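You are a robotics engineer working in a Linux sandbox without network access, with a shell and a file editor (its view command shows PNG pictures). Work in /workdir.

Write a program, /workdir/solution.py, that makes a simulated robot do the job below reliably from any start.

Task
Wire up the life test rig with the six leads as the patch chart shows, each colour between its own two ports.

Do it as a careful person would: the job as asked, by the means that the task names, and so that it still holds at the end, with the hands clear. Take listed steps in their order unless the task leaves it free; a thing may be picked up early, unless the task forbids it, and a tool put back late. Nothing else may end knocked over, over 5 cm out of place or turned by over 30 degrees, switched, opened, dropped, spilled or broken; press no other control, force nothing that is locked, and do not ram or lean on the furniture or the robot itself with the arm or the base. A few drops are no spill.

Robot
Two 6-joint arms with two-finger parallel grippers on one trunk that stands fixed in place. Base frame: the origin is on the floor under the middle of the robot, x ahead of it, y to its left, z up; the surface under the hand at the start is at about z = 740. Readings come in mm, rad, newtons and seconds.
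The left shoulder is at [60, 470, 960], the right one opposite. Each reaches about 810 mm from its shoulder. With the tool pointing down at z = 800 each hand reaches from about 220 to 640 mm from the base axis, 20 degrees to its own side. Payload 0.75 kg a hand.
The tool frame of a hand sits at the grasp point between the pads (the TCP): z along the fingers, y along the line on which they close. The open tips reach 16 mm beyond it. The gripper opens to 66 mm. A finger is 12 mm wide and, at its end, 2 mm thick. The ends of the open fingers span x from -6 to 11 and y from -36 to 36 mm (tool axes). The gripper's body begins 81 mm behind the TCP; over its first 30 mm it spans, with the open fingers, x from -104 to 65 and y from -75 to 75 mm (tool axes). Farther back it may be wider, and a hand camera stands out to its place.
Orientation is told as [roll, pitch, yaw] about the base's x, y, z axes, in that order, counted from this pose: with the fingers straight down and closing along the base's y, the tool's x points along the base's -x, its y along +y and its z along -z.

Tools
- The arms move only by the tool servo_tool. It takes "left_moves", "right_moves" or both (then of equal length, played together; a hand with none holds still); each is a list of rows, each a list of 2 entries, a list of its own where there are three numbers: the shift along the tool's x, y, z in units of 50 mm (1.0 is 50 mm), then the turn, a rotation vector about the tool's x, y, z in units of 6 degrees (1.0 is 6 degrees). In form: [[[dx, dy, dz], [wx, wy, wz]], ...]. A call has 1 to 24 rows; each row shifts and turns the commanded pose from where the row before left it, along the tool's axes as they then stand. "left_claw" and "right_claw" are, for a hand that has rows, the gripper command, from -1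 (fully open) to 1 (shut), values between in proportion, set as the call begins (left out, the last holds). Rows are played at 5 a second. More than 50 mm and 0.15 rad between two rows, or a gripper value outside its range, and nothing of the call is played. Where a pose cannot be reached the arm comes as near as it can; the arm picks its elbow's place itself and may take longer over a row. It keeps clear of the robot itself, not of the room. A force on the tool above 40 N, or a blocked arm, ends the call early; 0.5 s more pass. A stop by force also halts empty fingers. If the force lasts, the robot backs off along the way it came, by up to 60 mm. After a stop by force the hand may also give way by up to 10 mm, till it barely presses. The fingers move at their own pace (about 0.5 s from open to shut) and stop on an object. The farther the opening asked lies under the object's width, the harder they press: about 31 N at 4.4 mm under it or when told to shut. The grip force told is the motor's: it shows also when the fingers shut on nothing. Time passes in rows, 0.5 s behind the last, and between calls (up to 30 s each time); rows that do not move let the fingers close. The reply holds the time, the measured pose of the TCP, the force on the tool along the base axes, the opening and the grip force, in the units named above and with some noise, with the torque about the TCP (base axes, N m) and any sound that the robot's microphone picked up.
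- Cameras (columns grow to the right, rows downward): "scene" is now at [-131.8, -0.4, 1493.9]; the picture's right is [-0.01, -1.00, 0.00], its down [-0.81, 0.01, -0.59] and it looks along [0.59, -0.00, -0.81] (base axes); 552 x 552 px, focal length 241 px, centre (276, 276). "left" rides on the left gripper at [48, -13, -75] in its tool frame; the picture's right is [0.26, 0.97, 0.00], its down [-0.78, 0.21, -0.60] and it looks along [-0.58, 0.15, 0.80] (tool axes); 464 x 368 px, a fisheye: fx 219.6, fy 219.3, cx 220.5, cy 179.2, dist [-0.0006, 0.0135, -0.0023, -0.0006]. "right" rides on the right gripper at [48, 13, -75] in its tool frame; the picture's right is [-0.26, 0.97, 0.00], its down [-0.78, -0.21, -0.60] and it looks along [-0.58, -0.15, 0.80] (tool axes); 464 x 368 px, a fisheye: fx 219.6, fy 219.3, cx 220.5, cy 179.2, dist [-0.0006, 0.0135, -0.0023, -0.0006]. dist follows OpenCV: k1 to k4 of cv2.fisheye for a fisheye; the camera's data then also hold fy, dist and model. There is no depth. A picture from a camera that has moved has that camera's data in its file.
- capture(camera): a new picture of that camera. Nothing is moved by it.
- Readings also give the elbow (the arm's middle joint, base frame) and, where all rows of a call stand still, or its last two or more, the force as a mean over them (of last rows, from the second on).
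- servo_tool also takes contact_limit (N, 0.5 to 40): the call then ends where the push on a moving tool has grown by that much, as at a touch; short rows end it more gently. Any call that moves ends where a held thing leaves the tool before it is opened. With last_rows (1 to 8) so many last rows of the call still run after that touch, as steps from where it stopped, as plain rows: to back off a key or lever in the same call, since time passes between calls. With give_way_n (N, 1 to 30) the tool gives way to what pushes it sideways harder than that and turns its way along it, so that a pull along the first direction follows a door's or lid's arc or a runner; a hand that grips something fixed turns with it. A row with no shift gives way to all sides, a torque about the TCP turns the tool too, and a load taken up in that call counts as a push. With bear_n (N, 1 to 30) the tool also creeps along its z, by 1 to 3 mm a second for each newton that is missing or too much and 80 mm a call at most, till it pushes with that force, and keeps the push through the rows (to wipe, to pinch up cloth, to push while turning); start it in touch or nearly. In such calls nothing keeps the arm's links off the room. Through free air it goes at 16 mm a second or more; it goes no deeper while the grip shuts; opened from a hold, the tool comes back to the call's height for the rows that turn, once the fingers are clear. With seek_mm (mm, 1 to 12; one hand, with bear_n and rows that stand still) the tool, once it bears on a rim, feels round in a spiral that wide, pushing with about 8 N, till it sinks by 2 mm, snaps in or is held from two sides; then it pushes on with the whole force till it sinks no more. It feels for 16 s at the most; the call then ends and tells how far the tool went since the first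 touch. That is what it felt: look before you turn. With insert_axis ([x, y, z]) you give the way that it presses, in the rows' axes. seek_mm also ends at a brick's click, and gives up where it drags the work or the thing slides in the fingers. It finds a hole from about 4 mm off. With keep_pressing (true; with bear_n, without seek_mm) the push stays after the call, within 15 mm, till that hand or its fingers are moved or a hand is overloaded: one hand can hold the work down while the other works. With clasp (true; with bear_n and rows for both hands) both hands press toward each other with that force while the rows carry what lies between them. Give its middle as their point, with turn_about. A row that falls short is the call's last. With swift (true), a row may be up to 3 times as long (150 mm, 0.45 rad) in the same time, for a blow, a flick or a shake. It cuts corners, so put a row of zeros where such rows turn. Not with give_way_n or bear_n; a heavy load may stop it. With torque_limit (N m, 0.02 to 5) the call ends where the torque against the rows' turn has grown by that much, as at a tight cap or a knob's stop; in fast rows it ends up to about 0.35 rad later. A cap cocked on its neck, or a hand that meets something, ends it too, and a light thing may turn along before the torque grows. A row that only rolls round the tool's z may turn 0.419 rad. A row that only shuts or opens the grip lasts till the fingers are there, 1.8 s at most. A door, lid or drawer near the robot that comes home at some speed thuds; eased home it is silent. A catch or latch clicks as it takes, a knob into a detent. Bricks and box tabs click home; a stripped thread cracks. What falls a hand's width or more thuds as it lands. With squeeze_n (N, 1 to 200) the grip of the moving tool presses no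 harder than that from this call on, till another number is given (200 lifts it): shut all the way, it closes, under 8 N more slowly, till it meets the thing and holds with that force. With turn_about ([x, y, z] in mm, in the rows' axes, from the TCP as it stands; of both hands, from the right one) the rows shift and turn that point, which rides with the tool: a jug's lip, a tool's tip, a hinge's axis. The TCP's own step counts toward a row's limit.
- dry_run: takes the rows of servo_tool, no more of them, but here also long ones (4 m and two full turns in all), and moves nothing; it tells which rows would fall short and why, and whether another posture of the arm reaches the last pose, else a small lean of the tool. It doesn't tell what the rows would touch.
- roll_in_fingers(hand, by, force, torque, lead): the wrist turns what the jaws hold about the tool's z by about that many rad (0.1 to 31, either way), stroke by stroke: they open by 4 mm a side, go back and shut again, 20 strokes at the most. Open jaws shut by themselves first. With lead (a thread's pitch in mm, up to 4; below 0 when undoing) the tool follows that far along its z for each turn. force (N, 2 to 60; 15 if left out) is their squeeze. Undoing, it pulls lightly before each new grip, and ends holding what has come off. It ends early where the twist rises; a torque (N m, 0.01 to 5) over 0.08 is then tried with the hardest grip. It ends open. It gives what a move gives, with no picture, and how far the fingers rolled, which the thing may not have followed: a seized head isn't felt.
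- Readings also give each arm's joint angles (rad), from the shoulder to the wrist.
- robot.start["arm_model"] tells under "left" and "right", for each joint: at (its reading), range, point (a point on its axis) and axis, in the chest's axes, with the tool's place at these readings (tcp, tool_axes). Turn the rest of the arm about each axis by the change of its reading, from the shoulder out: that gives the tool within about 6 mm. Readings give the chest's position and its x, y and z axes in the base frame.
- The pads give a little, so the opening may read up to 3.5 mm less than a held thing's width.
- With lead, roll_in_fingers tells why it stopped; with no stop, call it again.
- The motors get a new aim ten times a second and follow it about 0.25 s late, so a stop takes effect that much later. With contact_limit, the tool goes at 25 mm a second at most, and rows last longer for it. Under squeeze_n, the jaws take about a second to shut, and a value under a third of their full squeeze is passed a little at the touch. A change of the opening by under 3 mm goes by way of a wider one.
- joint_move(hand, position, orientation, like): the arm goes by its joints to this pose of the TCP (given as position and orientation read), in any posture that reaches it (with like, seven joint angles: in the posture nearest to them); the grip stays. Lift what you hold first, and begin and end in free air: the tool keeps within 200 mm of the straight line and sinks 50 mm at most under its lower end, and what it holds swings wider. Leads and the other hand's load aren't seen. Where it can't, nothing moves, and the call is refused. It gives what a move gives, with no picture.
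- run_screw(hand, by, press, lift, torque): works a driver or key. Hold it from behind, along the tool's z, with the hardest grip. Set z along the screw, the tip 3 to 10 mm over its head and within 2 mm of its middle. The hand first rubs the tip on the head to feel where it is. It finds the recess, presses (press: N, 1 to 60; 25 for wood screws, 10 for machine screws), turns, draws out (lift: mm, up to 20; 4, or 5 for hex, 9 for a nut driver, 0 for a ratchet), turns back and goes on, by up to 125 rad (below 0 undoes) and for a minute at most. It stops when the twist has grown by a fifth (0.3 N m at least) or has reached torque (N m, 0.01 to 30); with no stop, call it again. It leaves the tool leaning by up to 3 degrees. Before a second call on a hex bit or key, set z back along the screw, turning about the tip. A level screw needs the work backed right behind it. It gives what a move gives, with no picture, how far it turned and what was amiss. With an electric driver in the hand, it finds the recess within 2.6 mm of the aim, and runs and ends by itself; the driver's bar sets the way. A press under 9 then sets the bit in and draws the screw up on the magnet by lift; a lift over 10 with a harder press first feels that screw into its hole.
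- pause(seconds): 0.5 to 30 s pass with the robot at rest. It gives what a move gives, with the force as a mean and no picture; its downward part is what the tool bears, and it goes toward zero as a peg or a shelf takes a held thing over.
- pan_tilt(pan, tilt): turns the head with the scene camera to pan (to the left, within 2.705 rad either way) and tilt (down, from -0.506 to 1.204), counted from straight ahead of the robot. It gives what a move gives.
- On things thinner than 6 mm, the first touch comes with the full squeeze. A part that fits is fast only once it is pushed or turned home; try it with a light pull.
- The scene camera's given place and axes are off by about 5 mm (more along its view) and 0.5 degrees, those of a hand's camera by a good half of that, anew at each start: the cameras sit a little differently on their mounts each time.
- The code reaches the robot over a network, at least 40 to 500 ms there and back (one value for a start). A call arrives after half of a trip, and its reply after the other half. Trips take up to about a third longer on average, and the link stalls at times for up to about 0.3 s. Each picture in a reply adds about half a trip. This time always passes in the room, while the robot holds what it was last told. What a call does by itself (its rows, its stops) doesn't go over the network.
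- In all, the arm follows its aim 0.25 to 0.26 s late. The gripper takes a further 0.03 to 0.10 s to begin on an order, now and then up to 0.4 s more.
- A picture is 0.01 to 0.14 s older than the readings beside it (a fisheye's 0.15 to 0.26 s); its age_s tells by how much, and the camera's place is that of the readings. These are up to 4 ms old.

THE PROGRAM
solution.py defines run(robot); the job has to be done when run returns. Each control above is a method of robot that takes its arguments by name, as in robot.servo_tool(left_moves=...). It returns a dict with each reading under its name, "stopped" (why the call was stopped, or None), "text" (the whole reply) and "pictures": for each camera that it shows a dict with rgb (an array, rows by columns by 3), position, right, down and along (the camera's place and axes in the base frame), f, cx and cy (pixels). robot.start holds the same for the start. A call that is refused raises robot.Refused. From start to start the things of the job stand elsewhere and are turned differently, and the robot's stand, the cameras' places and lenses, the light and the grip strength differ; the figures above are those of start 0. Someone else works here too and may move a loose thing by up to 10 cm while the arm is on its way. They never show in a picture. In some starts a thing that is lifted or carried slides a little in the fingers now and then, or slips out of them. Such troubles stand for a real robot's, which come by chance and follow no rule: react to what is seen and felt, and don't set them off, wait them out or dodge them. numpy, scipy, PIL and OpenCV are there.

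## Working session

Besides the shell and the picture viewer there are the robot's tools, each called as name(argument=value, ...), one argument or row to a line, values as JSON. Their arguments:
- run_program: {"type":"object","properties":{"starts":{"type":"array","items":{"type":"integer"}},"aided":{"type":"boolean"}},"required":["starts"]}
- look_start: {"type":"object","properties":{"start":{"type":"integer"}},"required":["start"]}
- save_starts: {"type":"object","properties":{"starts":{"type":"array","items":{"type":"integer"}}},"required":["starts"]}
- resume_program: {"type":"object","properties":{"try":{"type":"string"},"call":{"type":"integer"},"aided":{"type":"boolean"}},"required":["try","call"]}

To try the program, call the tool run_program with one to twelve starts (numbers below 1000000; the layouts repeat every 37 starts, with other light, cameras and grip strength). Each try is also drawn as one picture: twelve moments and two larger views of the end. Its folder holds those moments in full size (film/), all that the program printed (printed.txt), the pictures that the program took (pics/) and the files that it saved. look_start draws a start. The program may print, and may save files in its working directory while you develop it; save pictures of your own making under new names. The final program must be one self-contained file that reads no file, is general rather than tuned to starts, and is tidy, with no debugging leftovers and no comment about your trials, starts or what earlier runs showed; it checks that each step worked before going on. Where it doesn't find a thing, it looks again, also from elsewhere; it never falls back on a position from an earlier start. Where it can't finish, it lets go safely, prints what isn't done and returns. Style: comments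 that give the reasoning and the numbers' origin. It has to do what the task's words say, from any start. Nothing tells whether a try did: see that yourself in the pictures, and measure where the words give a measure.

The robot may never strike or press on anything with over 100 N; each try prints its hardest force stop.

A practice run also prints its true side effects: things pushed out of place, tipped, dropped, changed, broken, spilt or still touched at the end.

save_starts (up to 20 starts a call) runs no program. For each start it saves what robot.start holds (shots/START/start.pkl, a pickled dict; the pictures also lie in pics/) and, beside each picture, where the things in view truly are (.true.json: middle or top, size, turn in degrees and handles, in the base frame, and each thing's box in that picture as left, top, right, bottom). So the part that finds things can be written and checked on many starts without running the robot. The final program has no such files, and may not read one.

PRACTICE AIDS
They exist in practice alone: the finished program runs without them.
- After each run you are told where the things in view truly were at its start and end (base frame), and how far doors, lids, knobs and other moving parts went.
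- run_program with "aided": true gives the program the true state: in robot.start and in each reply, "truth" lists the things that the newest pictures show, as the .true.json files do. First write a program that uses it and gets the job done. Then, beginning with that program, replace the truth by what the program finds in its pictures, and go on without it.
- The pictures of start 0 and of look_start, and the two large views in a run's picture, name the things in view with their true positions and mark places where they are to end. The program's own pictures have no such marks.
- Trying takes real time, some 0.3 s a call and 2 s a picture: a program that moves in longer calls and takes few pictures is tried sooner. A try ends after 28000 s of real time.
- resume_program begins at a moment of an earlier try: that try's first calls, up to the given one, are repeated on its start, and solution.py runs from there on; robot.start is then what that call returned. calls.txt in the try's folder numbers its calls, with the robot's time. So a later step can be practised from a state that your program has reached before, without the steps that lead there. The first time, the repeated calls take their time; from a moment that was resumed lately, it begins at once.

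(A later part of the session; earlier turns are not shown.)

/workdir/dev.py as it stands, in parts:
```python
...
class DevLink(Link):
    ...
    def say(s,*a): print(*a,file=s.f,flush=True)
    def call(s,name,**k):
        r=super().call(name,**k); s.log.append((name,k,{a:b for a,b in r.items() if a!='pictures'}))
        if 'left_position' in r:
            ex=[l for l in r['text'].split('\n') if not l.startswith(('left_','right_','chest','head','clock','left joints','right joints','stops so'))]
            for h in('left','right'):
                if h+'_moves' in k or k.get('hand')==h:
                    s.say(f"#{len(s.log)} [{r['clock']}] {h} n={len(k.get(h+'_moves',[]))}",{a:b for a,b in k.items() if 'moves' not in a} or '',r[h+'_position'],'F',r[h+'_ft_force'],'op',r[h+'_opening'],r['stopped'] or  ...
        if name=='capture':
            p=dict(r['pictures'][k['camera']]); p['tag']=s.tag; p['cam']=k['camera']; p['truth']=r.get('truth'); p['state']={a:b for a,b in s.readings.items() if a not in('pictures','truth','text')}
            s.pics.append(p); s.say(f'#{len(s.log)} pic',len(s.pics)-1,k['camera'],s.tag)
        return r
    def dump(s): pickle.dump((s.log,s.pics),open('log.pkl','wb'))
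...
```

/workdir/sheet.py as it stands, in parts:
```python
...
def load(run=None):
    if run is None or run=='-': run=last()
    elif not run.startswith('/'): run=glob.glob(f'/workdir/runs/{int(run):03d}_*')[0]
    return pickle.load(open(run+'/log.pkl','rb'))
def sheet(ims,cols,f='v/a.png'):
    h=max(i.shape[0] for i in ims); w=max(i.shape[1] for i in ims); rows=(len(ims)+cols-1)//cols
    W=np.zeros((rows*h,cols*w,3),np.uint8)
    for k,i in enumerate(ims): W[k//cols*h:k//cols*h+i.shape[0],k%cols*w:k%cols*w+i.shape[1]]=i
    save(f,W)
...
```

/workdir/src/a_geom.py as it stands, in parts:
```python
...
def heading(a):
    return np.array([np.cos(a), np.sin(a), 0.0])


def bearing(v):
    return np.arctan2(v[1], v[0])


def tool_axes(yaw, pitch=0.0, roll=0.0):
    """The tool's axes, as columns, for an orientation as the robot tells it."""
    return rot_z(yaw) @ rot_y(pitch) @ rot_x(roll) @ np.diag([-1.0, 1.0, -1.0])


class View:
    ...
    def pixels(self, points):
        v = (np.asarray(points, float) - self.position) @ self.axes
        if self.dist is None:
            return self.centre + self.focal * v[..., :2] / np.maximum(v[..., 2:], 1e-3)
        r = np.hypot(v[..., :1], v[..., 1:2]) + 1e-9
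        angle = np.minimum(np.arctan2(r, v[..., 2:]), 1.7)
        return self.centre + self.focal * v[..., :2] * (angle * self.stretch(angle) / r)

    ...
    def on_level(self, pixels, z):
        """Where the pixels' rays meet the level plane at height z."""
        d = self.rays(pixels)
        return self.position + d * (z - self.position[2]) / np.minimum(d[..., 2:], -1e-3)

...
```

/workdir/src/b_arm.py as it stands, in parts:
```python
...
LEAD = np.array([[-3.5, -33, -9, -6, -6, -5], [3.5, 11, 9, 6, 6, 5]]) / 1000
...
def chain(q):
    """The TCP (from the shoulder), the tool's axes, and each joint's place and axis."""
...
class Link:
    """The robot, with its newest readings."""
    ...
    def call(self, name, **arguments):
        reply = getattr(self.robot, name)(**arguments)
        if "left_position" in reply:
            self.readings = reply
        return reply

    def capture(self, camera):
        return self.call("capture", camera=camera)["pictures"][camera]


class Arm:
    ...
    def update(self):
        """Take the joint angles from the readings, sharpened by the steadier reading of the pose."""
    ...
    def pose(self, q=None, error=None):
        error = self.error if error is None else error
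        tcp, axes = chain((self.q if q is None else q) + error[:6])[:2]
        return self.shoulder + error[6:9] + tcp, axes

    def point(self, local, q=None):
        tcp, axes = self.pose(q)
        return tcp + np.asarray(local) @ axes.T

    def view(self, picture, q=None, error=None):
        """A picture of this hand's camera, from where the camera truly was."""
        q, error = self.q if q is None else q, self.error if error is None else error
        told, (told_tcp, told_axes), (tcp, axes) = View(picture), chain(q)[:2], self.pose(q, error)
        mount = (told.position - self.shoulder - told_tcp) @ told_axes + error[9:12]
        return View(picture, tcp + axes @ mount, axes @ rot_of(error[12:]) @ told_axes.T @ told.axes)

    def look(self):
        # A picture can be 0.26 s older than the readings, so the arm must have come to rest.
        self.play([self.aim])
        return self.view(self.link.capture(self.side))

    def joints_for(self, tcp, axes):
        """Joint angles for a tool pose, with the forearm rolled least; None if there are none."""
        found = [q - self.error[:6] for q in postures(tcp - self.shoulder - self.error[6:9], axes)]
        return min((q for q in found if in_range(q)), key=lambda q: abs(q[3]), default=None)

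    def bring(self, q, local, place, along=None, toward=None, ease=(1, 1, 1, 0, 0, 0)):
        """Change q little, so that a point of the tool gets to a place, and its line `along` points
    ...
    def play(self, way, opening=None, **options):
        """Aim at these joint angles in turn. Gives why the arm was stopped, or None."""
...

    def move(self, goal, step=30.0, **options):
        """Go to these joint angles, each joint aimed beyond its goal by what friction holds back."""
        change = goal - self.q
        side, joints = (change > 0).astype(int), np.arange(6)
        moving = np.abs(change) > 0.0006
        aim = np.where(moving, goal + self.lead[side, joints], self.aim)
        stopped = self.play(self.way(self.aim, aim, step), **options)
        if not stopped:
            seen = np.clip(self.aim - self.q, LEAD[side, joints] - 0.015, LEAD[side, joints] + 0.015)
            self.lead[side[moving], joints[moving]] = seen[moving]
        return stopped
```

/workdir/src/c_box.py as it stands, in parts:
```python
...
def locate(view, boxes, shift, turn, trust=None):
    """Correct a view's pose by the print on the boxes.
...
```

View /workdir/v/a.png

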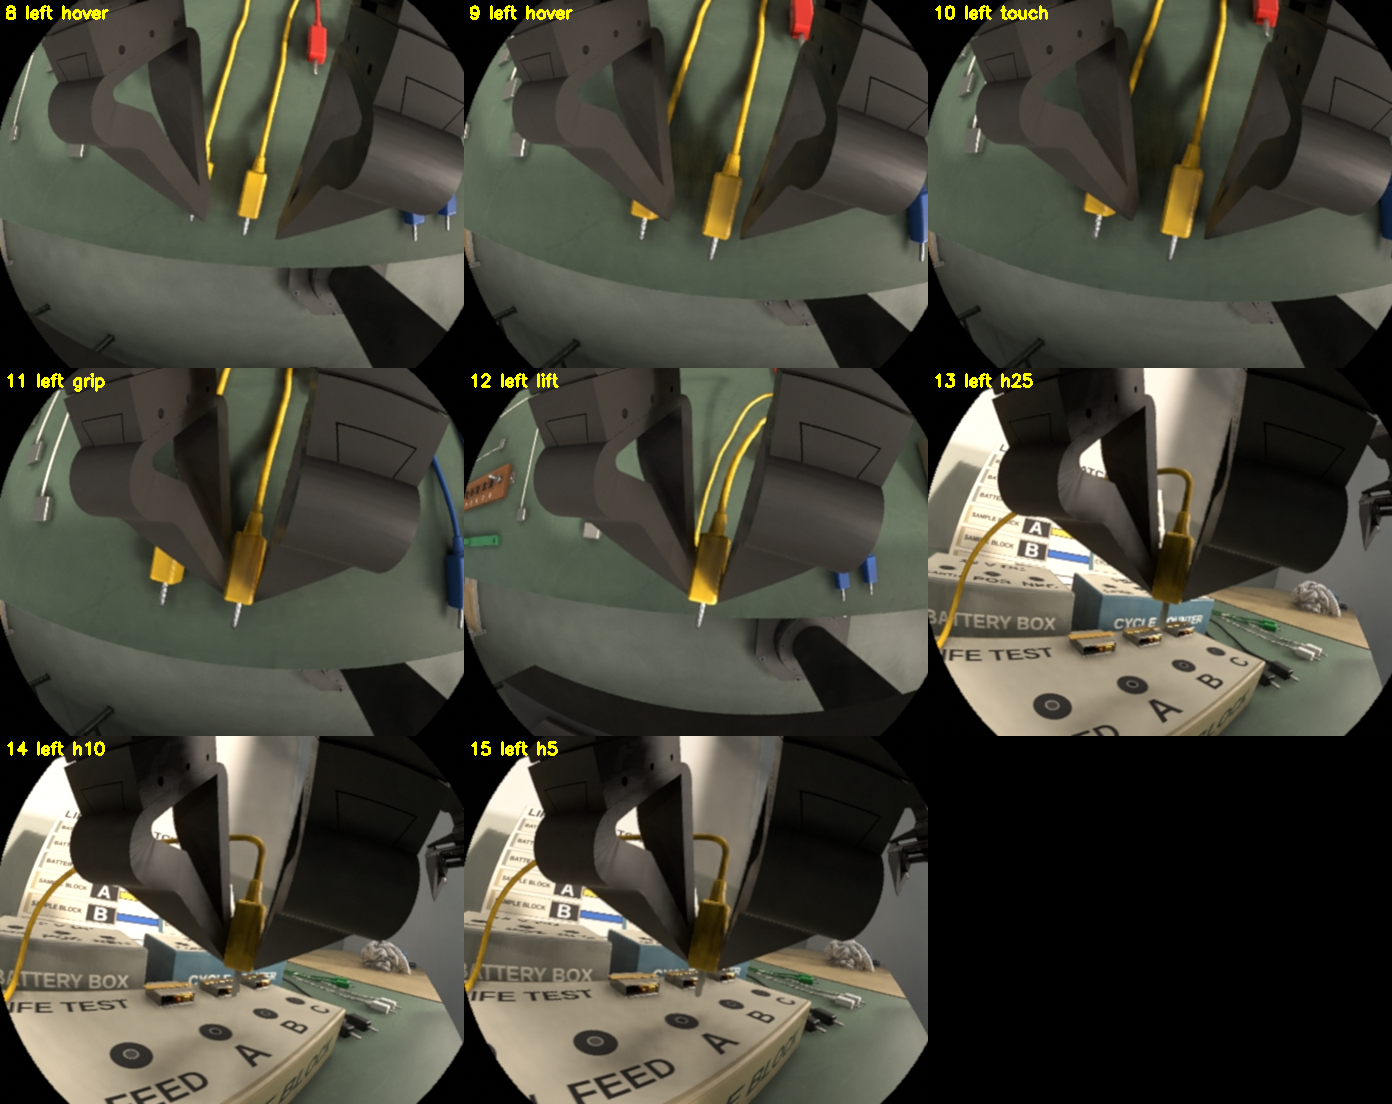

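```bash
cd /workdir && cp solution.py exp_pick.py && python3 - <<'E'
from sheet import *
log,pics=load('10')
ims=[cv2.resize(pics[i]['rgb'][85:205,180:280][::-1,::-1],None,fx=5,fy=5,interpolation=cv2.INTER_CUBIC) for i in (11,12,15)]
sheet(ims,3)
E
cat >> dev.py <<'E'
def restore(robot,f):
    link=DevLink(robot); st=pickle.load(open(f,'rb'))
    if 'left_position' not in robot.start: link.readings=robot.pause(seconds=0.5)
    for a in st[:2]: a.link=link; a.update()
    return (link,)+tuple(st)
E
cat > solution.py <<'E'
import sys; sys.path.insert(0,'/workdir')
from dev import *
def run(robot):
    link,L,R,B,tip,along=restore(robot,'/workdir/runs/010_start0/state.pkl'); say=link.say
    p=pickle.load(open('/workdir/runs/010_start0/log.pkl','rb'))[1][11]
    link2=Link(robot); link2.readings=p['state']; L.link=link2; L.update(); V=L.view(p); tcp,axes=L.pose(); L.link=link; L.update()
    tip=(V.on_level(np.array([227.,108]),746.5)-tcp)@axes; say(tip)
    port=B[0].port('A'); off=np.zeros(3); E=[1,1,1,0.1,1,1]
    try:
        for h in (8,5,2,-1,-4,-8,-12,-16,-20,-24):
            L.move(L.bring(L.q,tip,port-off+[0,0,h],along,-UP,E),step=3); link.tag=f'h{h}'; V=L.look()
            r=locate(V,B,1.5,0.01)
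            if r: off=r[0].position+r[0].axes@V.axes.T@(L.point(tip)-V.position)-L.point(tip)
            say('h',h,'tip',L.point(tip)+off-port,'lead',(L.aim-L.q)*1000,r and len(r[1]))
    finally: link.dump()
E
```

```text
(no output)
```

View /workdir/v/a.png

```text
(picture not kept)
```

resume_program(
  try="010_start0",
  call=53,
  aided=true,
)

```text
start 0: the program ran to its end; ended at 100 s after 30 calls; force stops 1, the hardest at 40 N; side effects: lt yellow lead b is still touched; picture: runs/011_start0/film.png
truly, at the start (base frame, mm): red lead middle [570.0, 244.0, 743.0]; red plug middle [445.0, 282.0, 746.0], turned -98.0 degrees; red plug middle [443.0, 243.0, 747.0], turned -100.0 degrees; green lead middle [640.0, -418.0, 743.0]; green plug middle [516.0, -451.0, 747.0], turned -68.0 degrees; green plug middle [531.0, -486.0, 746.0], turned -67.0 degrees; black lead middle [549.0, -299.0, 743.0]; black plug middle [442.0, -224.0, 746.0], turned -110.0 degrees; black plug middle [430.0, -260.0, 746.0], turned -110.0 degrees; yellow lead middle [459.0, 324.0, 743.0]; yellow plug middle [338.0, 367.0, 746.0], turned -101.0 degrees; yellow plug middle [331.0, 330.0, 746.0], turned -101.0 degrees; blue lead middle [454.0, 206.0, 743.0]; blue plug middle [326.0, 209.0, 746.0], turned -79.0 degrees; blue plug middle [331.0, 171.0, 746.0], turned -80.0 degrees; white lead middle [537.0, -406.0, 743.0]
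truly, at the end (base frame, mm): red lead middle [570.0, 244.0, 743.0]; red plug middle [445.0, 282.0, 746.0], turned -98.0 degrees; red plug middle [443.0, 243.0, 747.0], turned -100.0 degrees; green lead middle [640.0, -418.0, 743.0]; green plug middle [516.0, -451.0, 747.0], turned -68.0 degrees; green plug middle [531.0, -486.0, 746.0], turned -67.0 degrees; black lead middle [549.0, -299.0, 743.0]; black plug middle [442.0, -224.0, 746.0], turned -110.0 degrees; black plug middle [430.0, -260.0, 746.0], turned -110.0 degrees; yellow lead middle [478.0, 47.0, 803.0]; yellow plug middle [400.0, 230.0, 747.0], turned 110.0 degrees; yellow plug middle [463.0, -65.0, 801.0], turned -143.0 degrees; blue lead middle [454.0, 203.0, 743.0]; blue plug middle [326.0, 207.0, 746.0], turned -89.0 degrees; blue plug middle [331.0, 171.0, 746.0], turned -80.0 degrees; white lead middle [537.0, -406.0, 743.0]
```

```bash
cd /workdir && cut -c1-200 runs/011*/log.txt | grep -v pic; python3 - <<'E'
from sheet import *
log,pics=load()
ims=[cv2.resize(p['rgb'][50:200,150:300][::-1,::-1],None,fx=2,fy=2,interpolation=cv2.INTER_CUBIC) for p in pics]
sheet(ims,5,'v/b.png')
E
```

```text
[18.11 -2.73 23.98]
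#1 [76.8] left n=4  [447.4, -65.9, 817.6] F [-3.7, 4.5, 3.3] op 11.9  
#2 [77.6] left n=1  [447.8, -65.5, 817.2] F [-2.9, 3.4, 4.1] op 11.9  
h 8 tip [-1.26 -0.34  5.92] lead [  3.94  10.96   6.33  32.61 -11.41 -32.59] 8
#4 [78.9] left n=1  [449.6, -64.8, 816.4] F [-0.2, -1.2, 4.0] op 11.9  
#5 [79.7] left n=1  [449.6, -64.6, 816.1] F [-0.2, -0.7, 4.2] op 11.9  
h 5 tip [0.45 0.34 4.92] lead [  4.28  11.1    8.34  25.42 -15.08 -31.09] 8
#7 [81.2] left n=2  [449.2, -64.2, 812.8] F [-1.2, 2.4, 3.8] op 11.9  
#8 [82.0] left n=1  [449.5, -64.1, 811.8] F [-3.2, 3.9, 5.1] op 11.9  
h 2 tip [0.13 0.9  0.47] lead [  3.7    9.5   10.85  44.35 -21.37 -43.86] 9
#10 [83.8] left n=3  [448.3, -66.5, 811.0] F [0.9, -1.7, 4.6] op 11.9  
#11 [84.6] left n=1  [448.2, -66.5, 810.7] F [2.0, -0.7, 4.5] op 11.9  
h -1 tip [-0.4  -1.54 -0.43] lead [ -1.78  10.9    7.12  25.85  -6.13 -20.58] 9
#13 [86.5] left n=3  [448.8, -65.8, 810.1] F [-4.6, 4.9, 3.9] op 11.9  
#14 [87.4] left n=1  [448.9, -65.8, 810.0] F [-4.3, 2.8, 4.5] op 11.9  
h -4 tip [-0.6  -0.87 -1.46] lead [  5.11  15.36   3.96  86.39  -8.97 -81.41] 9
#16 [89.4] left n=4  [448.8, -66.0, 804.5] F [-1.7, 0.1, 8.0] op 11.9  
#17 [90.2] left n=1  [448.8, -66.0, 804.4] F [-2.2, 0.3, 8.2] op 11.9  
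h -8 tip [-0.7  -1.18 -7.24] lead [  6.38  15.98  13.44 104.48 -10.85 -98.54] 9
#19 [91.8] left n=2  [448.7, -65.9, 803.1] F [-4.2, 1.7, 10.6] op 11.9  
#20 [92.6] left n=1  [448.7, -65.9, 803.0] F [-3.3, 2.1, 10.9] op 11.9  
h -12 tip [-0.93 -1.1  -8.59] lead [   8.14   22.13   11.78  115.3   -10.84 -109.81] 8
#22 [94.0] left n=2  [447.9, -67.9, 801.8] F [-16.0, 18.7, 17.0] op 11.9  
#23 [94.8] left n=1  [447.9, -68.0, 801.8] F [-15.8, 18.4, 16.5] op 11.9  
h -16 tip [-0.31 -1.94 -9.31] lead [ 13.09  31.77   1.45  75.67  -9.96 -57.35] 7
#25 [96.6] left n=3  [450.0, -68.2, 800.9] F [-18.8, 22.2, 19.9] op 11.9  
#26 [97.4] left n=1  [450.1, -68.2, 800.8] F [-18.9, 21.3, 19.5] op 11.9  
h -20 tip [  0.05  -3.57 -10.19] lead [ 14.71  39.8    0.79  37.28  -6.02 -42.45] 7
#28 [99.3] left n=2  [449.9, -69.2, 800.3] F [0.1, 0.1, 4.3] op 11.9 stopped in row 2 (left hand): the force on the tool passed its limit at 40 N (the readings are from after the stop); the commanded 
#29 [100.1] left n=1  [449.8, -69.1, 800.3] F [0.2, -1.7, 3.4] op 11.9  
h -24 tip [  1.13  -4.39 -10.69] lead [ 0.03  0.38 -0.75  0.01  0.31  0.01] 7
```

View /workdir/v/b.png

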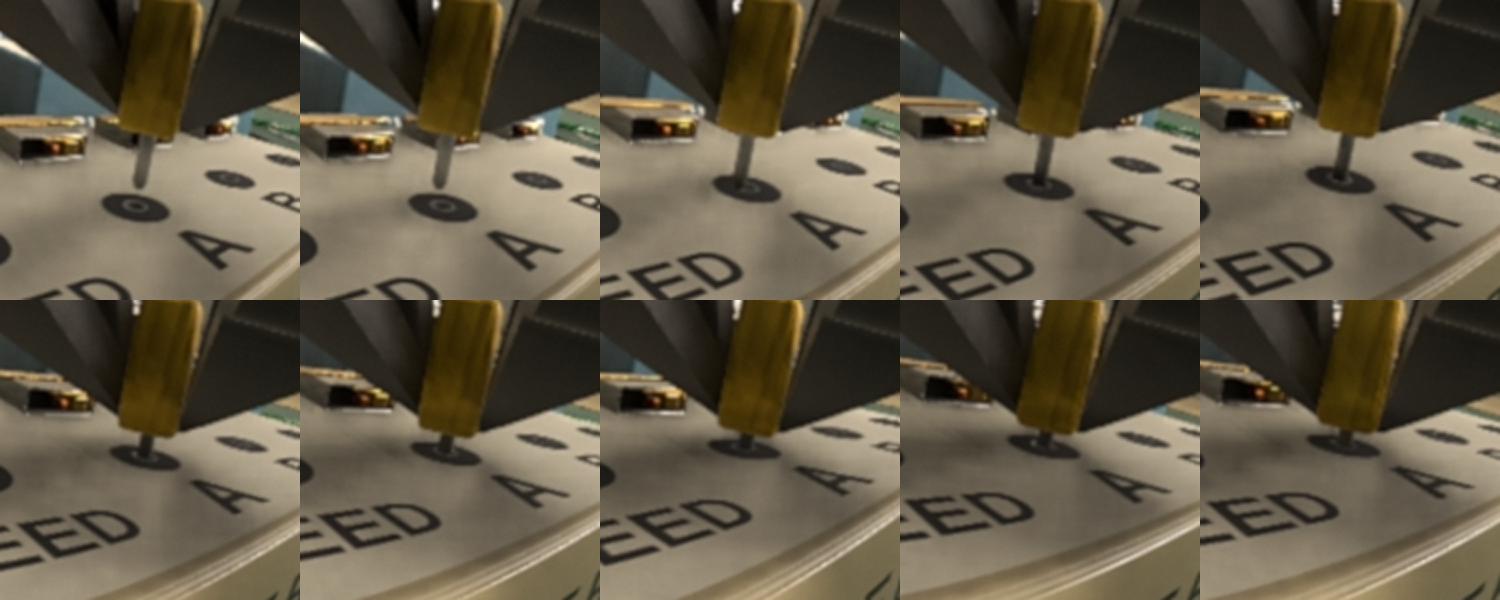

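```bash
cd /workdir && python3 - <<'E'
s=open('src/b_arm.py').read()
s=s.replace('''    def move(self, goal''','''    def anchor(self):
        """Rows count from the commanded pose, which the robot never tells. A joint_move to where
        the hand is sets that pose anew, after calls in which the robot has changed it by itself."""
        q = self.q
        tcp, axes = chain(q)[:2]
        yaw, pitch, roll = Rotation.from_matrix(axes @ tool_axes(0)).as_euler("ZYX")
        self.link.call("joint_move", hand=self.side, position=list(self.shoulder + tcp), orientation=[roll, pitch, yaw],
                       like=[self.sign * q[0], q[1], 0.0, q[2], self.sign * q[3], q[4], self.sign * q[5]])
        self.update()
        self.aim = q

    def move(self, goal''')
open('src/b_arm.py','w').write(s)
E
cat > solution.py <<'E'
import sys; sys.path.insert(0,'/workdir')
from dev import *
def run(robot):
    link,L,R,B,tip,along=restore(robot,'/workdir/runs/010_start0/state.pkl'); say=link.say
    p=pickle.load(open('/workdir/runs/010_start0/log.pkl','rb'))[1][11]
    link2=Link(robot); link2.readings=p['state']; L.link=link2; L.update(); V=L.view(p); L.link=link; L.update()
    T=V.on_level(np.array([229.,107]),746.5)
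    def go(A,p,axes,**k):
        q=A.joints_for(np.array(p,float),axes); A.move(q,**k); say('   err',A.pose()[0]-p,'q',A.q,'lead',(A.aim-A.q)*1000)
    port=B[0].port('A'); off=np.zeros(3); E=[1,1,1,0.1,1,1]
    try:
        L.anchor(); say((L.aim-L.q)*1000)
        yaw=-0.2; d=-heading(yaw); ax=tool_axes(yaw,rad(37)); p=T-40*d; p[2]=756.4
        go(L,p+[0,0,20],ax); go(L,p+[0,0,8],ax); link.tag='hover'; L.look()
        go(L,p+[0,0,-3],ax,step=4); link.tag='touch'; L.look(); L.lead=LEAD.copy()
        L.play([L.q+LEAD.mean(0)]); L.play([L.aim],opening=0); link.tag='grip'; V=L.look()
        tcp,axes=L.pose(); along=d@axes; tip=(T-tcp)@axes; tip[1]=-2.7; say('tip',tip,'along',along,V.pixels(L.point(tip)))
        go(L,p+[0,0,120],ax)
        b=bearing(port-L.shoulder)
        L.move(L.bring(L.joints_for(port+[0,0,150],tool_axes(b,rad(-53))),tip,port+[0,0,80],along,-UP,E))
        for h in (25,12,6,3):
            L.move(L.bring(L.q,tip,port-off+[0,0,h],along,-UP,E)); link.tag=f'h{h}'; V=L.look()
            r=locate(V,B,1.5,0.01)
            if r: off=r[0].position+r[0].axes@V.axes.T@(L.point(tip)-V.position)-L.point(tip)
            say('h',h,'tip',L.point(tip)+off-port,'lead',(L.aim-L.q)*1000,r and len(r[1]),L.q)
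        pickle.dump((L,R,B,tip,along,off),open('state.pkl','wb'))
        for F in (5,10,15,20):
            link.call('servo_tool',left_moves=[[[0,0,0],[0,0,0]]]*8,bear_n=F,insert_axis=list(along)); L.update()
            say('tip',L.point(tip)+off-port); link.tag=f'F{F}'; link.capture('left')
        link.call('servo_tool',left_moves=[[[0,0,0],[0,0,0]]]*3); L.update(); say('tip',L.point(tip)+off-port)
        link.call('servo_tool',left_moves=[[[0,0,0],[0,0,0]]],left_claw=0.2);L.update(); say('tip',L.point(tip)+off-port); link.capture('left')
        link.call('servo_tool',left_moves=[[[0,0,-0.4],[0,0,0]]]*3);L.update(); say('tip',L.point(tip)+off-port); link.capture('left'); link.capture('right'); link.capture('scene')
    finally: link.dump()
E
```

```text
(no output)
```

resume_program(
  try="010_start0",
  call=29,
  aided=true,
)

```text
start 0: the program ran to its end; ended at 91 s after 41 calls; force stops 0; side effects: lt yellow lead is still touched; picture: runs/012_start0/film.png
truly, at the start (base frame, mm): red lead middle [570.0, 244.0, 743.0]; red plug middle [445.0, 282.0, 746.0], turned -98.0 degrees; red plug middle [443.0, 243.0, 747.0], turned -100.0 degrees; green lead middle [640.0, -418.0, 743.0]; green plug middle [516.0, -451.0, 747.0], turned -68.0 degrees; green plug middle [531.0, -486.0, 746.0], turned -67.0 degrees; black lead middle [549.0, -299.0, 743.0]; black plug middle [442.0, -224.0, 746.0], turned -110.0 degrees; black plug middle [430.0, -260.0, 746.0], turned -110.0 degrees; yellow lead middle [459.0, 324.0, 743.0]; yellow plug middle [338.0, 367.0, 746.0], turned -101.0 degrees; yellow plug middle [331.0, 330.0, 746.0], turned -101.0 degrees; blue lead middle [454.0, 206.0, 743.0]; blue plug middle [326.0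, 209.0, 746.0], turned -79.0 degrees; blue plug middle [331.0, 171.0, 746.0], turned -80.0 degrees; white lead middle [537.0, -406.0, 743.0]
truly, at the end (base frame, mm): red lead middle [570.0, 244.0, 743.0]; red plug middle [445.0, 282.0, 746.0], turned -98.0 degrees; red plug middle [443.0, 243.0, 747.0], turned -100.0 degrees; green lead middle [640.0, -418.0, 743.0]; green plug middle [516.0, -451.0, 747.0], turned -68.0 degrees; green plug middle [531.0, -486.0, 746.0], turned -67.0 degrees; black lead middle [549.0, -299.0, 743.0]; black plug middle [442.0, -224.0, 746.0], turned -110.0 degrees; black plug middle [430.0, -260.0, 746.0], turned -110.0 degrees; yellow lead middle [475.0, 78.0, 778.0]; yellow plug middle [399.0, 233.0, 747.0], turned 122.0 degrees; yellow plug middle [449.0, -48.0, 798.0], turned -128.0 degrees; blue lead middle [454.0, 204.0, 743.0]; blue plug middle [326.0, 208.0, 746.0], turned -87.0 degrees; blue plug middle [331.0, 171.0, 746.0], turned -80.0 degrees; white lead middle [537.0, -406.0, 743.0]
```

```bash
cd /workdir && cut -c1-330 runs/012*/log.txt | grep -v pic; python3 - <<'E'
from sheet import *
log,pics=load()
ims=[cv2.resize(p['rgb'][40:190,150:300][::-1,::-1],None,fx=2,fy=2,interpolation=cv2.INTER_CUBIC) for p in pics[2:12]]
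sheet(ims,5,'v/b.png')
E
python3 sheet.py - 1 3 12:15
```

```text
#1 [55.7] left n=0 {'hand': 'left', 'position': [np.float64(335.8300691414691), np.float64(335.18827608886886), np.float64(802.0999464273641)], 'orientation': [np.float64(6.740012689232522e-05), np.float64(0.6631660275526348), np.float64(-0.2879885356794019)], 'like': [np.float64(0.4068489328740521), np.float64(0.59928294318641)
[-0.13 -2.66 -0.56  0.1   1.17 -0.33]
#2 [56.7] left n=2  [343.8, 334.8, 772.1] F [-8.8, 3.4, 4.6] op 33.0  
   err [-3.46  2.62 -5.33] q [-0.41  0.69  1.72 -0.05  1.4  -0.12] lead [ -8.44  -0.11 -12.44   1.3   -0.84  -8.98]
#3 [57.5] left n=1  [346.7, 331.9, 765.4] F [-7.4, 4.2, 5.1] op 33.0  
   err [-0.69 -0.22 -0.08] q [-0.42  0.71  1.71 -0.05  1.38 -0.12] lead [ -4.96  -0.4  -12.95  -2.1   -1.74   4.2 ]
#4 [58.3] left n=1  [347.0, 331.7, 765.2] F [-8.9, 3.2, 5.0] op 33.0  
#6 [59.6] left n=3  [347.2, 331.3, 755.3] F [-11.6, 3.9, 8.3] op 33.4  
   err [-0.09 -0.78  0.73] q [-0.42  0.74  1.7  -0.05  1.36 -0.11] lead [  4.39   0.3  -11.22  -6.81  -4.92   8.05]
#7 [60.4] left n=1  [347.3, 331.2, 755.3] F [-11.0, 3.5, 9.2] op 33.4  
#9 [61.3] left n=1  [347.2, 331.3, 755.3] F [2.5, -1.4, 3.2] op 33.4  
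#10 [62.3] left n=1 {'left_claw': 1.0} [347.2, 331.8, 755.2] F [-2.1, 0.7, 2.0] op 12.3  
#11 [63.1] left n=1  [347.2, 331.8, 755.2] F [-2.0, 0.2, 2.7] op 12.3  
tip [27.35 -2.7  30.11] along [0.8 0.  0.6] [232.02  87.19]
#13 [64.8] left n=5  [347.3, 333.0, 871.1] F [-1.3, 0.1, -7.0] op 12.3  
   err [-0.69  0.86 -5.23] q [-0.42  0.48  1.68 -0.05  1.64 -0.14] lead [  5.08 -46.64 -10.21   0.74  10.33  -5.3 ]
#14 [69.0] left n=17  [448.8, -64.1, 888.7] F [-6.3, 9.8, 2.3] op 12.3  
#15 [70.1] left n=2  [448.5, -62.6, 840.4] F [1.8, -1.3, 2.9] op 12.3  
#16 [70.9] left n=1  [448.5, -62.4, 839.9] F [1.2, -2.5, 4.7] op 12.3  
h 25 tip [-1.99  2.87 17.71] lead [  5.52  -6.67  -6.78 -57.2    0.62  54.88] 13 [-0.94  0.78  1.38  0.14  0.09 -0.04]
#18 [72.5] left n=1  [449.5, -63.5, 831.4] F [-7.4, 11.6, 4.4] op 12.3  
#19 [73.2] left n=1  [449.9, -64.0, 831.2] F [-6.4, 11.5, 4.8] op 12.3  
h 12 tip [-1.62  0.28  8.9 ] lead [  4.83  -7.34 -16.44 -75.16  -1.57  74.34] 11 [-0.94  0.8   1.37  0.15  0.07 -0.1 ]
#21 [74.6] left n=1  [450.9, -64.9, 828.3] F [-7.0, 10.3, 4.0] op 12.3  
#22 [75.4] left n=1  [451.3, -65.8, 828.8] F [-7.4, 9.1, 4.5] op 12.3  
h 6 tip [ 0.39 -1.75  6.71] lead [  2.95  -6.59 -13.23  -3.84  -4.08   1.93] 8 [-0.94  0.81  1.36  0.08  0.06 -0.03]
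#24 [76.7] left n=1  [451.3, -66.1, 826.8] F [1.1, -2.1, 4.0] op 12.3  
#25 [77.5] left n=1  [451.1, -66.0, 826.4] F [0.8, -0.5, 3.8] op 12.3  
h 3 tip [ 1.87 -0.73  4.34] lead [ -1.13  -5.88  -3.01 -11.17  -5.88  15.42] 8 [-0.94  0.82  1.37  0.09  0.04  0.03]
#27 [80.2] left n=8 {'bear_n': 5, 'insert_axis': [np.float64(0.797567339090766), np.float64(0.00020624596299456804), np.float64(0.6032298874212697)]} [451.4, -67.3, 822.5] F [-3.9, 5.4, 9.5] op 12.3  
tip [ 2.81 -2.07  0.51]
#29 [82.5] left n=8 {'bear_n': 10, 'insert_axis': [np.float64(0.797567339090766), np.float64(0.00020624596299456804), np.float64(0.6032298874212697)]} [451.8, -68.1, 822.2] F [-7.2, 11.6, 12.5] op 12.3  
tip [ 3.56 -3.06  0.31]
#31 [84.8] left n=8 {'bear_n': 15, 'insert_axis': [np.float64(0.797567339090766), np.float64(0.00020624596299456804), np.float64(0.6032298874212697)]} [453.4, -70.9, 821.6] F [-8.5, 10.6, 16.7] op 12.2  
tip [ 5.85 -6.06 -0.12]
#33 [87.1] left n=8 {'bear_n': 20, 'insert_axis': [np.float64(0.797567339090766), np.float64(0.00020624596299456804), np.float64(0.6032298874212697)]} [456.6, -74.9, 819.9] F [-8.8, 10.6, 21.4] op 12.3  
tip [ 10.01 -10.58  -1.52]
#35 [88.4] left n=3  [456.8, -75.0, 819.9] F [-9.0, 10.5, 20.9] op 12.2  
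tip [ 10.2  -10.69  -1.52]
#36 [89.2] left n=1 {'left_claw': 0.2} [454.3, -69.6, 797.3] F [1.9, -3.1, 7.9] op 27.1  
tip [  6.94  -4.52 -24.61]
#38 [90.5] left n=3  [422.0, -23.7, 798.4] F [8.4, -11.1, -6.9] op 27.0  
tip [-25.78  43.29 -24.34]
```

View /workdir/v/b.png

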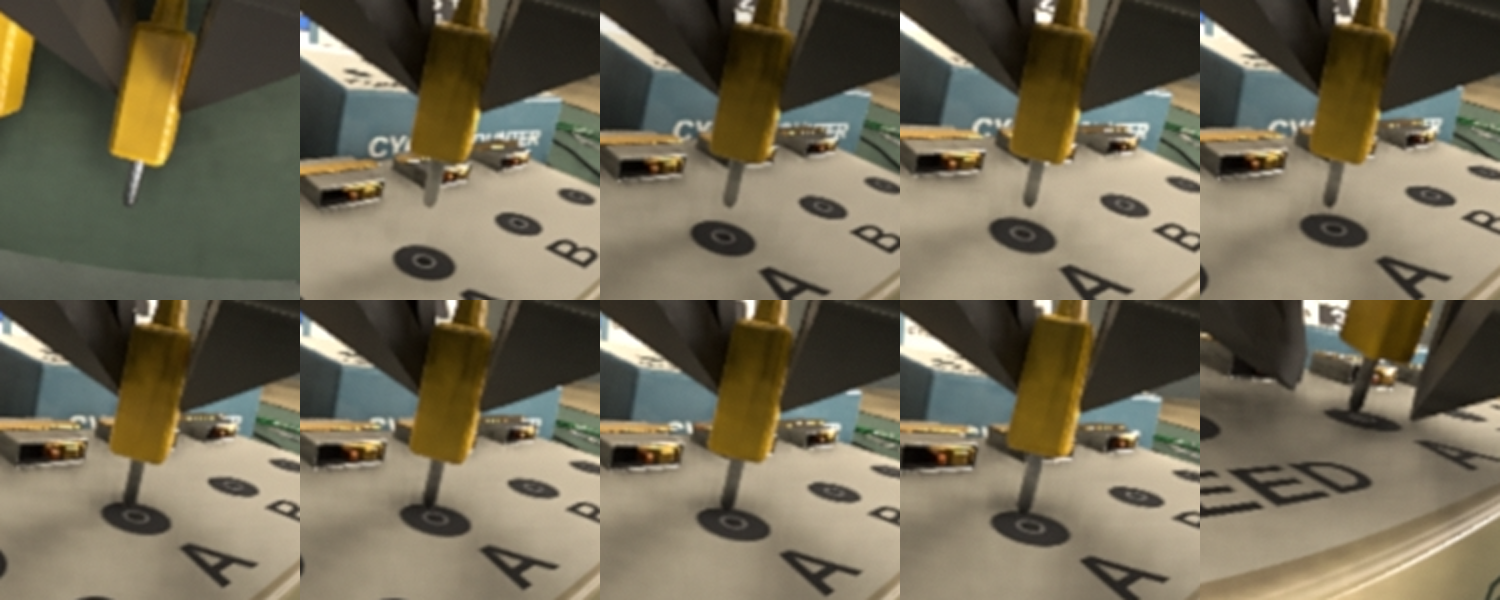

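View /workdir/v/a.png

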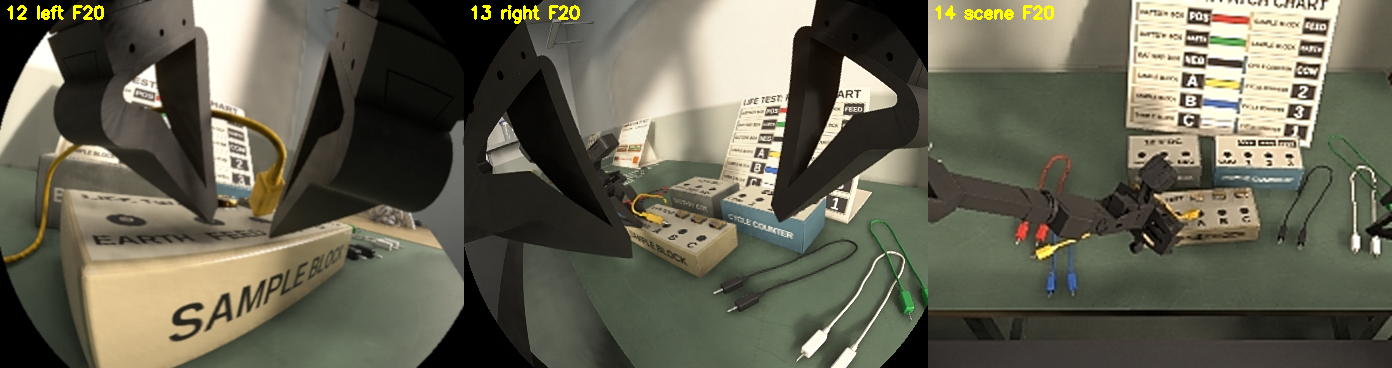

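```bash
cd /workdir && sed -i "s/{a:b for a,b in k.items() if 'moves' not in a} or ''/{a:b for a,b in k.items() if 'moves' not in a and not isinstance(b,list)} or ''/" dev.py && cat > solution.py <<'E'
import sys; sys.path.insert(0,'/workdir')
from dev import *
def run(robot):
    link,L,R,B,tip,along,off=restore(robot,'/workdir/runs/012_start0/state.pkl'); say=link.say
    port=B[0].port('A')
    try:
        say('tip',L.point(tip)+off-port)
        link.call('servo_tool',left_moves=[[[0,0,0],[0,0,0]]]*3,bear_n=10,seek_mm=6,insert_axis=list(along)); L.update()
        say('tip',L.point(tip)+off-port); link.capture('left')
        link.call('servo_tool',left_moves=[[[0,0,0],[0,0,0]]]*3); L.update(); say('tip',L.point(tip)+off-port)
        r=link.call('dry_run',left_moves=[[[0,0,0],[0,0,0]]]); say(r['text'])
        r=link.call('dry_run',left_moves=[[[0,0,10],[0,0,0]]]); say(r['text'])
        L.aim=L.q+LEAD[1]*[0,1,0,0,0,0]
        L.move(L.bring(L.q,tip,port+[0,0,60],along,-UP,[1,1,1,.1,1,1]),step=10); link.capture('left')
        q=L.q.copy(); L.q=q+[0.03,-0.05,0,0,0,0]; L.anchor(); say('after joint_move',(L.aim-L.q)*1000)
        L.play([L.aim]*3); say('still',(L.aim-L.q)*1000)
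        for j,steps in ((0,[2]*6+[-2]*8+[1]*10),(2,[-4]*6+[-2]*4+[4]*8+[2]*3),(1,[8]*5+[2]*6+[4]*3)):
            q0=L.q.copy(); a0=L.aim.copy()
            for s in steps:
                L.play([L.aim+np.eye(6)[j]*s/1000]); say('J',j,'aim %.0f'%((L.aim-a0)[j]*1000),'dq',((L.q-q0)*1000).round(1),'lead %.1f'%((L.aim-L.q)[j]*1000))
    finally: link.dump()
E
```

```text
(no output)
```

resume_program(
  try="012_start0",
  call=54,
)

```text
start 0: the program ran to its end; ended at 147 s after 68 calls; force stops 1, the hardest at 40 N; side effects: lt yellow lead b is still touched; picture: runs/013_start0/film.png
truly, at the start (base frame, mm): red lead middle [570.0, 244.0, 743.0]; red plug middle [445.0, 282.0, 746.0], turned -98.0 degrees; red plug middle [443.0, 243.0, 747.0], turned -100.0 degrees; green lead middle [640.0, -418.0, 743.0]; green plug middle [516.0, -451.0, 747.0], turned -68.0 degrees; green plug middle [531.0, -486.0, 746.0], turned -67.0 degrees; black lead middle [549.0, -299.0, 743.0]; black plug middle [442.0, -224.0, 746.0], turned -110.0 degrees; black plug middle [430.0, -260.0, 746.0], turned -110.0 degrees; yellow lead middle [459.0, 324.0, 743.0]; yellow plug middle [338.0, 367.0, 746.0], turned -101.0 degrees; yellow plug middle [331.0, 330.0, 746.0], turned -101.0 degrees; blue lead middle [454.0, 206.0, 743.0]; blue plug middle [326.0, 209.0, 746.0], turned -79.0 degrees; blue plug middle [331.0, 171.0, 746.0], turned -80.0 degrees; white lead middle [537.0, -406.0, 743.0]
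truly, at the end (base frame, mm): red lead middle [570.0, 244.0, 743.0]; red plug middle [445.0, 282.0, 746.0], turned -98.0 degrees; red plug middle [443.0, 243.0, 747.0], turned -100.0 degrees; green lead middle [640.0, -418.0, 743.0]; green plug middle [516.0, -451.0, 747.0], turned -68.0 degrees; green plug middle [531.0, -486.0, 746.0], turned -67.0 degrees; black lead middle [549.0, -299.0, 743.0]; black plug middle [442.0, -224.0, 746.0], turned -110.0 degrees; black plug middle [430.0, -260.0, 746.0], turned -110.0 degrees; yellow lead middle [502.0, 66.0, 779.0]; yellow plug middle [400.0, 226.0, 747.0], turned -150.0 degrees; yellow plug middle [477.0, -45.0, 811.0], turned -142.0 degrees; blue lead middle [455.0, 202.0, 743.0]; blue plug middle [327.0, 207.0, 746.0], turned -93.0 degrees; blue plug middle [331.0, 171.0, 746.0], turned -80.0 degrees; white lead middle [537.0, -406.0, 743.0]
```

```bash
cd /workdir && head -60 runs/012*/calls.txt | tail -8 | cut -c1-150; head -16 runs/013*/log.txt | cut -c1-500; grep '^J' runs/013*/log.txt
```

```text
53 76.7 s servo_tool
54 77.5 s servo_tool
55 77.6 s capture
56 80.2 s servo_tool
57 80.2 s capture
58 82.5 s servo_tool
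59 82.6 s capture
60 84.8 s servo_tool
tip [ 1.73 -0.7   3.51]
#1 [94.4] left n=3 {'bear_n': 10, 'seek_mm': 6} [442.5, -64.3, 812.6] F [-1.8, -0.1, 2.6] op 11.9 stopped in row 3 (left hand): it sank and bears again, or is held from two sides; the commanded pose is now the measured one ["left hand out of reach, approached as far as the arm can: row 3 (row 3: the arm can't take that pose from this posture; short by 0.0 mm and 0.0 rad)", 'the left tool went since the first touch: [-7.2, 4.0, -9.8]', 'stopped in row 3 (left hand): it sank and bears again, or is
tip [-2.61  0.58 -9.11]
#2 pic 0 left 
#3 [95.7] left n=3  [442.5, -64.2, 812.7] F [-1.1, -1.3, 2.3] op 11.9  
tip [-2.68  0.64 -9.  ]
every row is in reach
left hand would fall short: row 1 (row 1: the arm can't take that pose from this posture; short by 444.0 mm and 0.0 rad; no clear posture reaches the last pose from here)
#6 [98.0] left n=12  [442.9, -59.1, 813.7] F [3.8, -4.6, -1.9] op 11.8 stopped in row 8 (left hand): the force on the tool passed its limit at 40 N (the readings are from after the stop); the commanded pose is now the measured one ['stopped in row 8 (left hand): the force on the tool passed its limit at 40 N (the readings are from after the stop); the commanded pose is now the measured one']
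#7 pic 1 left 
#8 [99.0] left n=0 {'hand': 'left'} [442.7, -59.3, 813.7] F [1.8, -13.9, -11.7] op 11.9  
after joint_move [ 30.12 -50.07   1.37  16.23  -3.32  -7.47]
#9 [100.2] left n=3  [442.8, -59.0, 813.8] F [10.9, -18.6, -12.1] op 11.9  
still [ 29.73 -49.36   0.41  17.14  -3.19  -8.68]
#10 [101.0] left n=1  [442.9, -58.9, 813.9] F [7.8, -17.2, -11.3] op 11.9  
J 0 aim 2 dq [ 0.2 -0.3  0.1  0.   0.2  0.1] lead 31.5
J 0 aim 2 dq [ 0.2 -0.3  0.1  0.   0.2  0.1] lead 31.5
J 0 aim 4 dq [  0.4  -0.5   0.3 -11.6   0.1  10. ] lead 33.3
J 0 aim 6 dq [  0.7  -1.    0.6 -26.1   0.7  25.9] lead 35.0
J 0 aim 8 dq [  0.8  -1.2   0.1 -24.7   2.1  19.5] lead 37.0
J 0 aim 10 dq [  0.8  -1.6   0.5 -20.6   2.3  14.7] lead 38.9
J 0 aim 12 dq [  1.1  -1.9   0.8 -23.1   2.4  13.7] lead 40.6
J 0 aim 10 dq [  1.2  -2.1   0.6 -24.1   2.9  14.7] lead 38.6
J 0 aim 8 dq [  1.8  -2.5   1.4 -24.1   1.9  17.6] lead 35.9
J 0 aim 6 dq [  1.7  -2.7   1.2 -23.7   2.5  18.4] lead 34.0
J 0 aim 4 dq [  1.7  -2.9   2.9 -22.5  -0.7  14.5] lead 32.0
J 0 aim 2 dq [  1.6  -3.1   2.9 -15.   -0.5   8.2] lead 30.1
J 0 aim 0 dq [ 1.5 -3.6  3.3 -4.8 -1.2  2.3] lead 28.2
J 0 aim -2 dq [ 1.5 -3.8  3.5 -4.8 -1.3  2.3] lead 26.2
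J 0 aim -4 dq [ 1.3 -4.2  4.  -1.2 -1.7  1. ] lead 24.4
J 0 aim -3 dq [ 1.3 -4.2  4.2 -1.2 -1.9  1. ] lead 25.4
J 0 aim -2 dq [ 1.1 -4.4  4.1  1.8 -1.7 -2. ] lead 26.6
J 0 aim -1 dq [ 1.4 -4.6  4.5  2.3 -2.1 -1.8] lead 27.4
J 0 aim 0 dq [ 1.4 -4.9  4.3  0.3 -1.4 -1.7] lead 28.4
J 0 aim 1 dq [ 1.4 -4.7  3.7 -4.2 -1.   2.8] lead 29.3
J 0 aim 2 dq [ 1.6 -4.9  3.9 -5.1 -0.7  1.5] lead 30.1
J 0 aim 3 dq [ 1.6 -5.1  3.3 -5.5  0.7  1.8] lead 31.2
J 0 aim 4 dq [  1.8  -5.3   3.1 -10.5   1.4   6.2] lead 32.0
J 0 aim 5 dq [  1.9  -5.3   1.8 -16.7   4.6  11.5] lead 32.8
J 0 aim 6 dq [  2.5  -5.8   2.3 -38.5   4.6  33.7] lead 33.3
J 2 aim -4 dq [-0.2 -0.1 -0.3 -1.2  0.7 -0.1] lead -5.6
J 2 aim -8 dq [-0.1 -0.  -2.5  1.4  5.9  2.1] lead -7.4
J 2 aim -12 dq [ 0.7 -0.4 -2.6  1.8  6.6  3.6] lead -11.3
J 2 aim -16 dq [  0.7  -0.3  -3.   19.    6.4 -18.1] lead -14.9
J 2 aim -20 dq [  0.2  -0.   -4.6  41.7   7.7 -39.9] lead -17.3
J 2 aim -24 dq [  0.5   0.  -14.   84.   16.6 -82. ] lead -11.9
J 2 aim -26 dq [  0.5  -0.1 -15.2  89.   18.  -85. ] lead -12.8
J 2 aim -28 dq [ 31.2  -0.5 -21.4  95.1  -6.1 -82. ] lead -8.5
J 2 aim -30 dq [ 32.1  -0.1 -27.2  90.5  -3.  -75.9] lead -4.8
J 2 aim -32 dq [ 32.3  -0.9 -29.3  88.4   0.2 -73.7] lead -4.6
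J 2 aim -28 dq [ 32.6  -1.7 -28.7  87.5  -0.9 -72.7] lead -1.3
J 2 aim -24 dq [ 32.5  -1.9 -25.7  86.   -7.3 -72. ] lead -0.2
J 2 aim -20 dq [ 32.9  -2.4 -25.5  75.6  -5.1 -62.3] lead 3.5
J 2 aim -16 dq [ 32.4  -1.2 -21.4  83.7  -5.9 -66.2] lead 3.5
J 2 aim -12 dq [ 32.9  -2.8 -11.7  94.8 -10.5 -77.5] lead -2.2
J 2 aim -8 dq [ 33.   -2.6 -11.7  82.3  -2.9 -68.1] lead 1.7
J 2 aim -4 dq [ 32.9  -2.6  -8.7  70.   -4.1 -55.8] lead 2.8
J 2 aim 0 dq [ 33.   -3.5  -3.5  61.4 -12.  -50. ] lead 1.5
J 2 aim 2 dq [ 32.4  -5.3  -1.6  47.9 -11.2 -37. ] lead 1.7
J 2 aim 4 dq [ 32.7  -6.4   0.5  40.  -12.  -31.2] lead 1.6
J 2 aim 6 dq [ 32.6  -7.2   2.2  31.9 -13.1 -23.2] lead 1.9
J 1 aim 8 dq [ 0.  -0.2  0.3 -3.9 -0.2  6.4] lead -28.2
J 1 aim 16 dq [-0.5 -0.5 -0.3  4.8  2.3 -1. ] lead -19.9
J 1 aim 24 dq [-0.9 -0.7  1.7  9.1 -1.6 -4.7] lead -11.7
J 1 aim 32 dq [ 0.  -1.   1.2  1.5  1.2  3.7] lead -3.4
J 1 aim 40 dq [ -0.7  -1.    0.9  16.8   1.5 -12. ] lead 4.7
J 1 aim 42 dq [-0.4 -0.9  0.8  8.7  1.7 -5. ] lead 6.5
J 1 aim 44 dq [ 0.2 -1.   1.3  0.5  1.   2.3] lead 8.6
J 1 aim 46 dq [ 0.3 -0.7  1.  -5.1  1.2  6.8] lead 10.3
J 1 aim 48 dq [-0.5 -0.3 -0.2 11.9  1.8 -7. ] lead 11.9
J 1 aim 50 dq [ -0.3  -0.1  -0.   18.6   1.2 -12.3] lead 13.7
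J 1 aim 52 dq [ -0.4   0.2  -0.   23.2  -0.3 -17.7] lead 15.4
J 1 aim 56 dq [ -0.2   0.4   0.   19.7  -1.2 -16.2] lead 19.2
J 1 aim 60 dq [ -0.6   0.9  -0.8  25.8  -1.1 -21.3] lead 22.7
J 1 aim 64 dq [ -0.4   1.6  -0.9  28.2  -3.6 -23.8] lead 26.0
```

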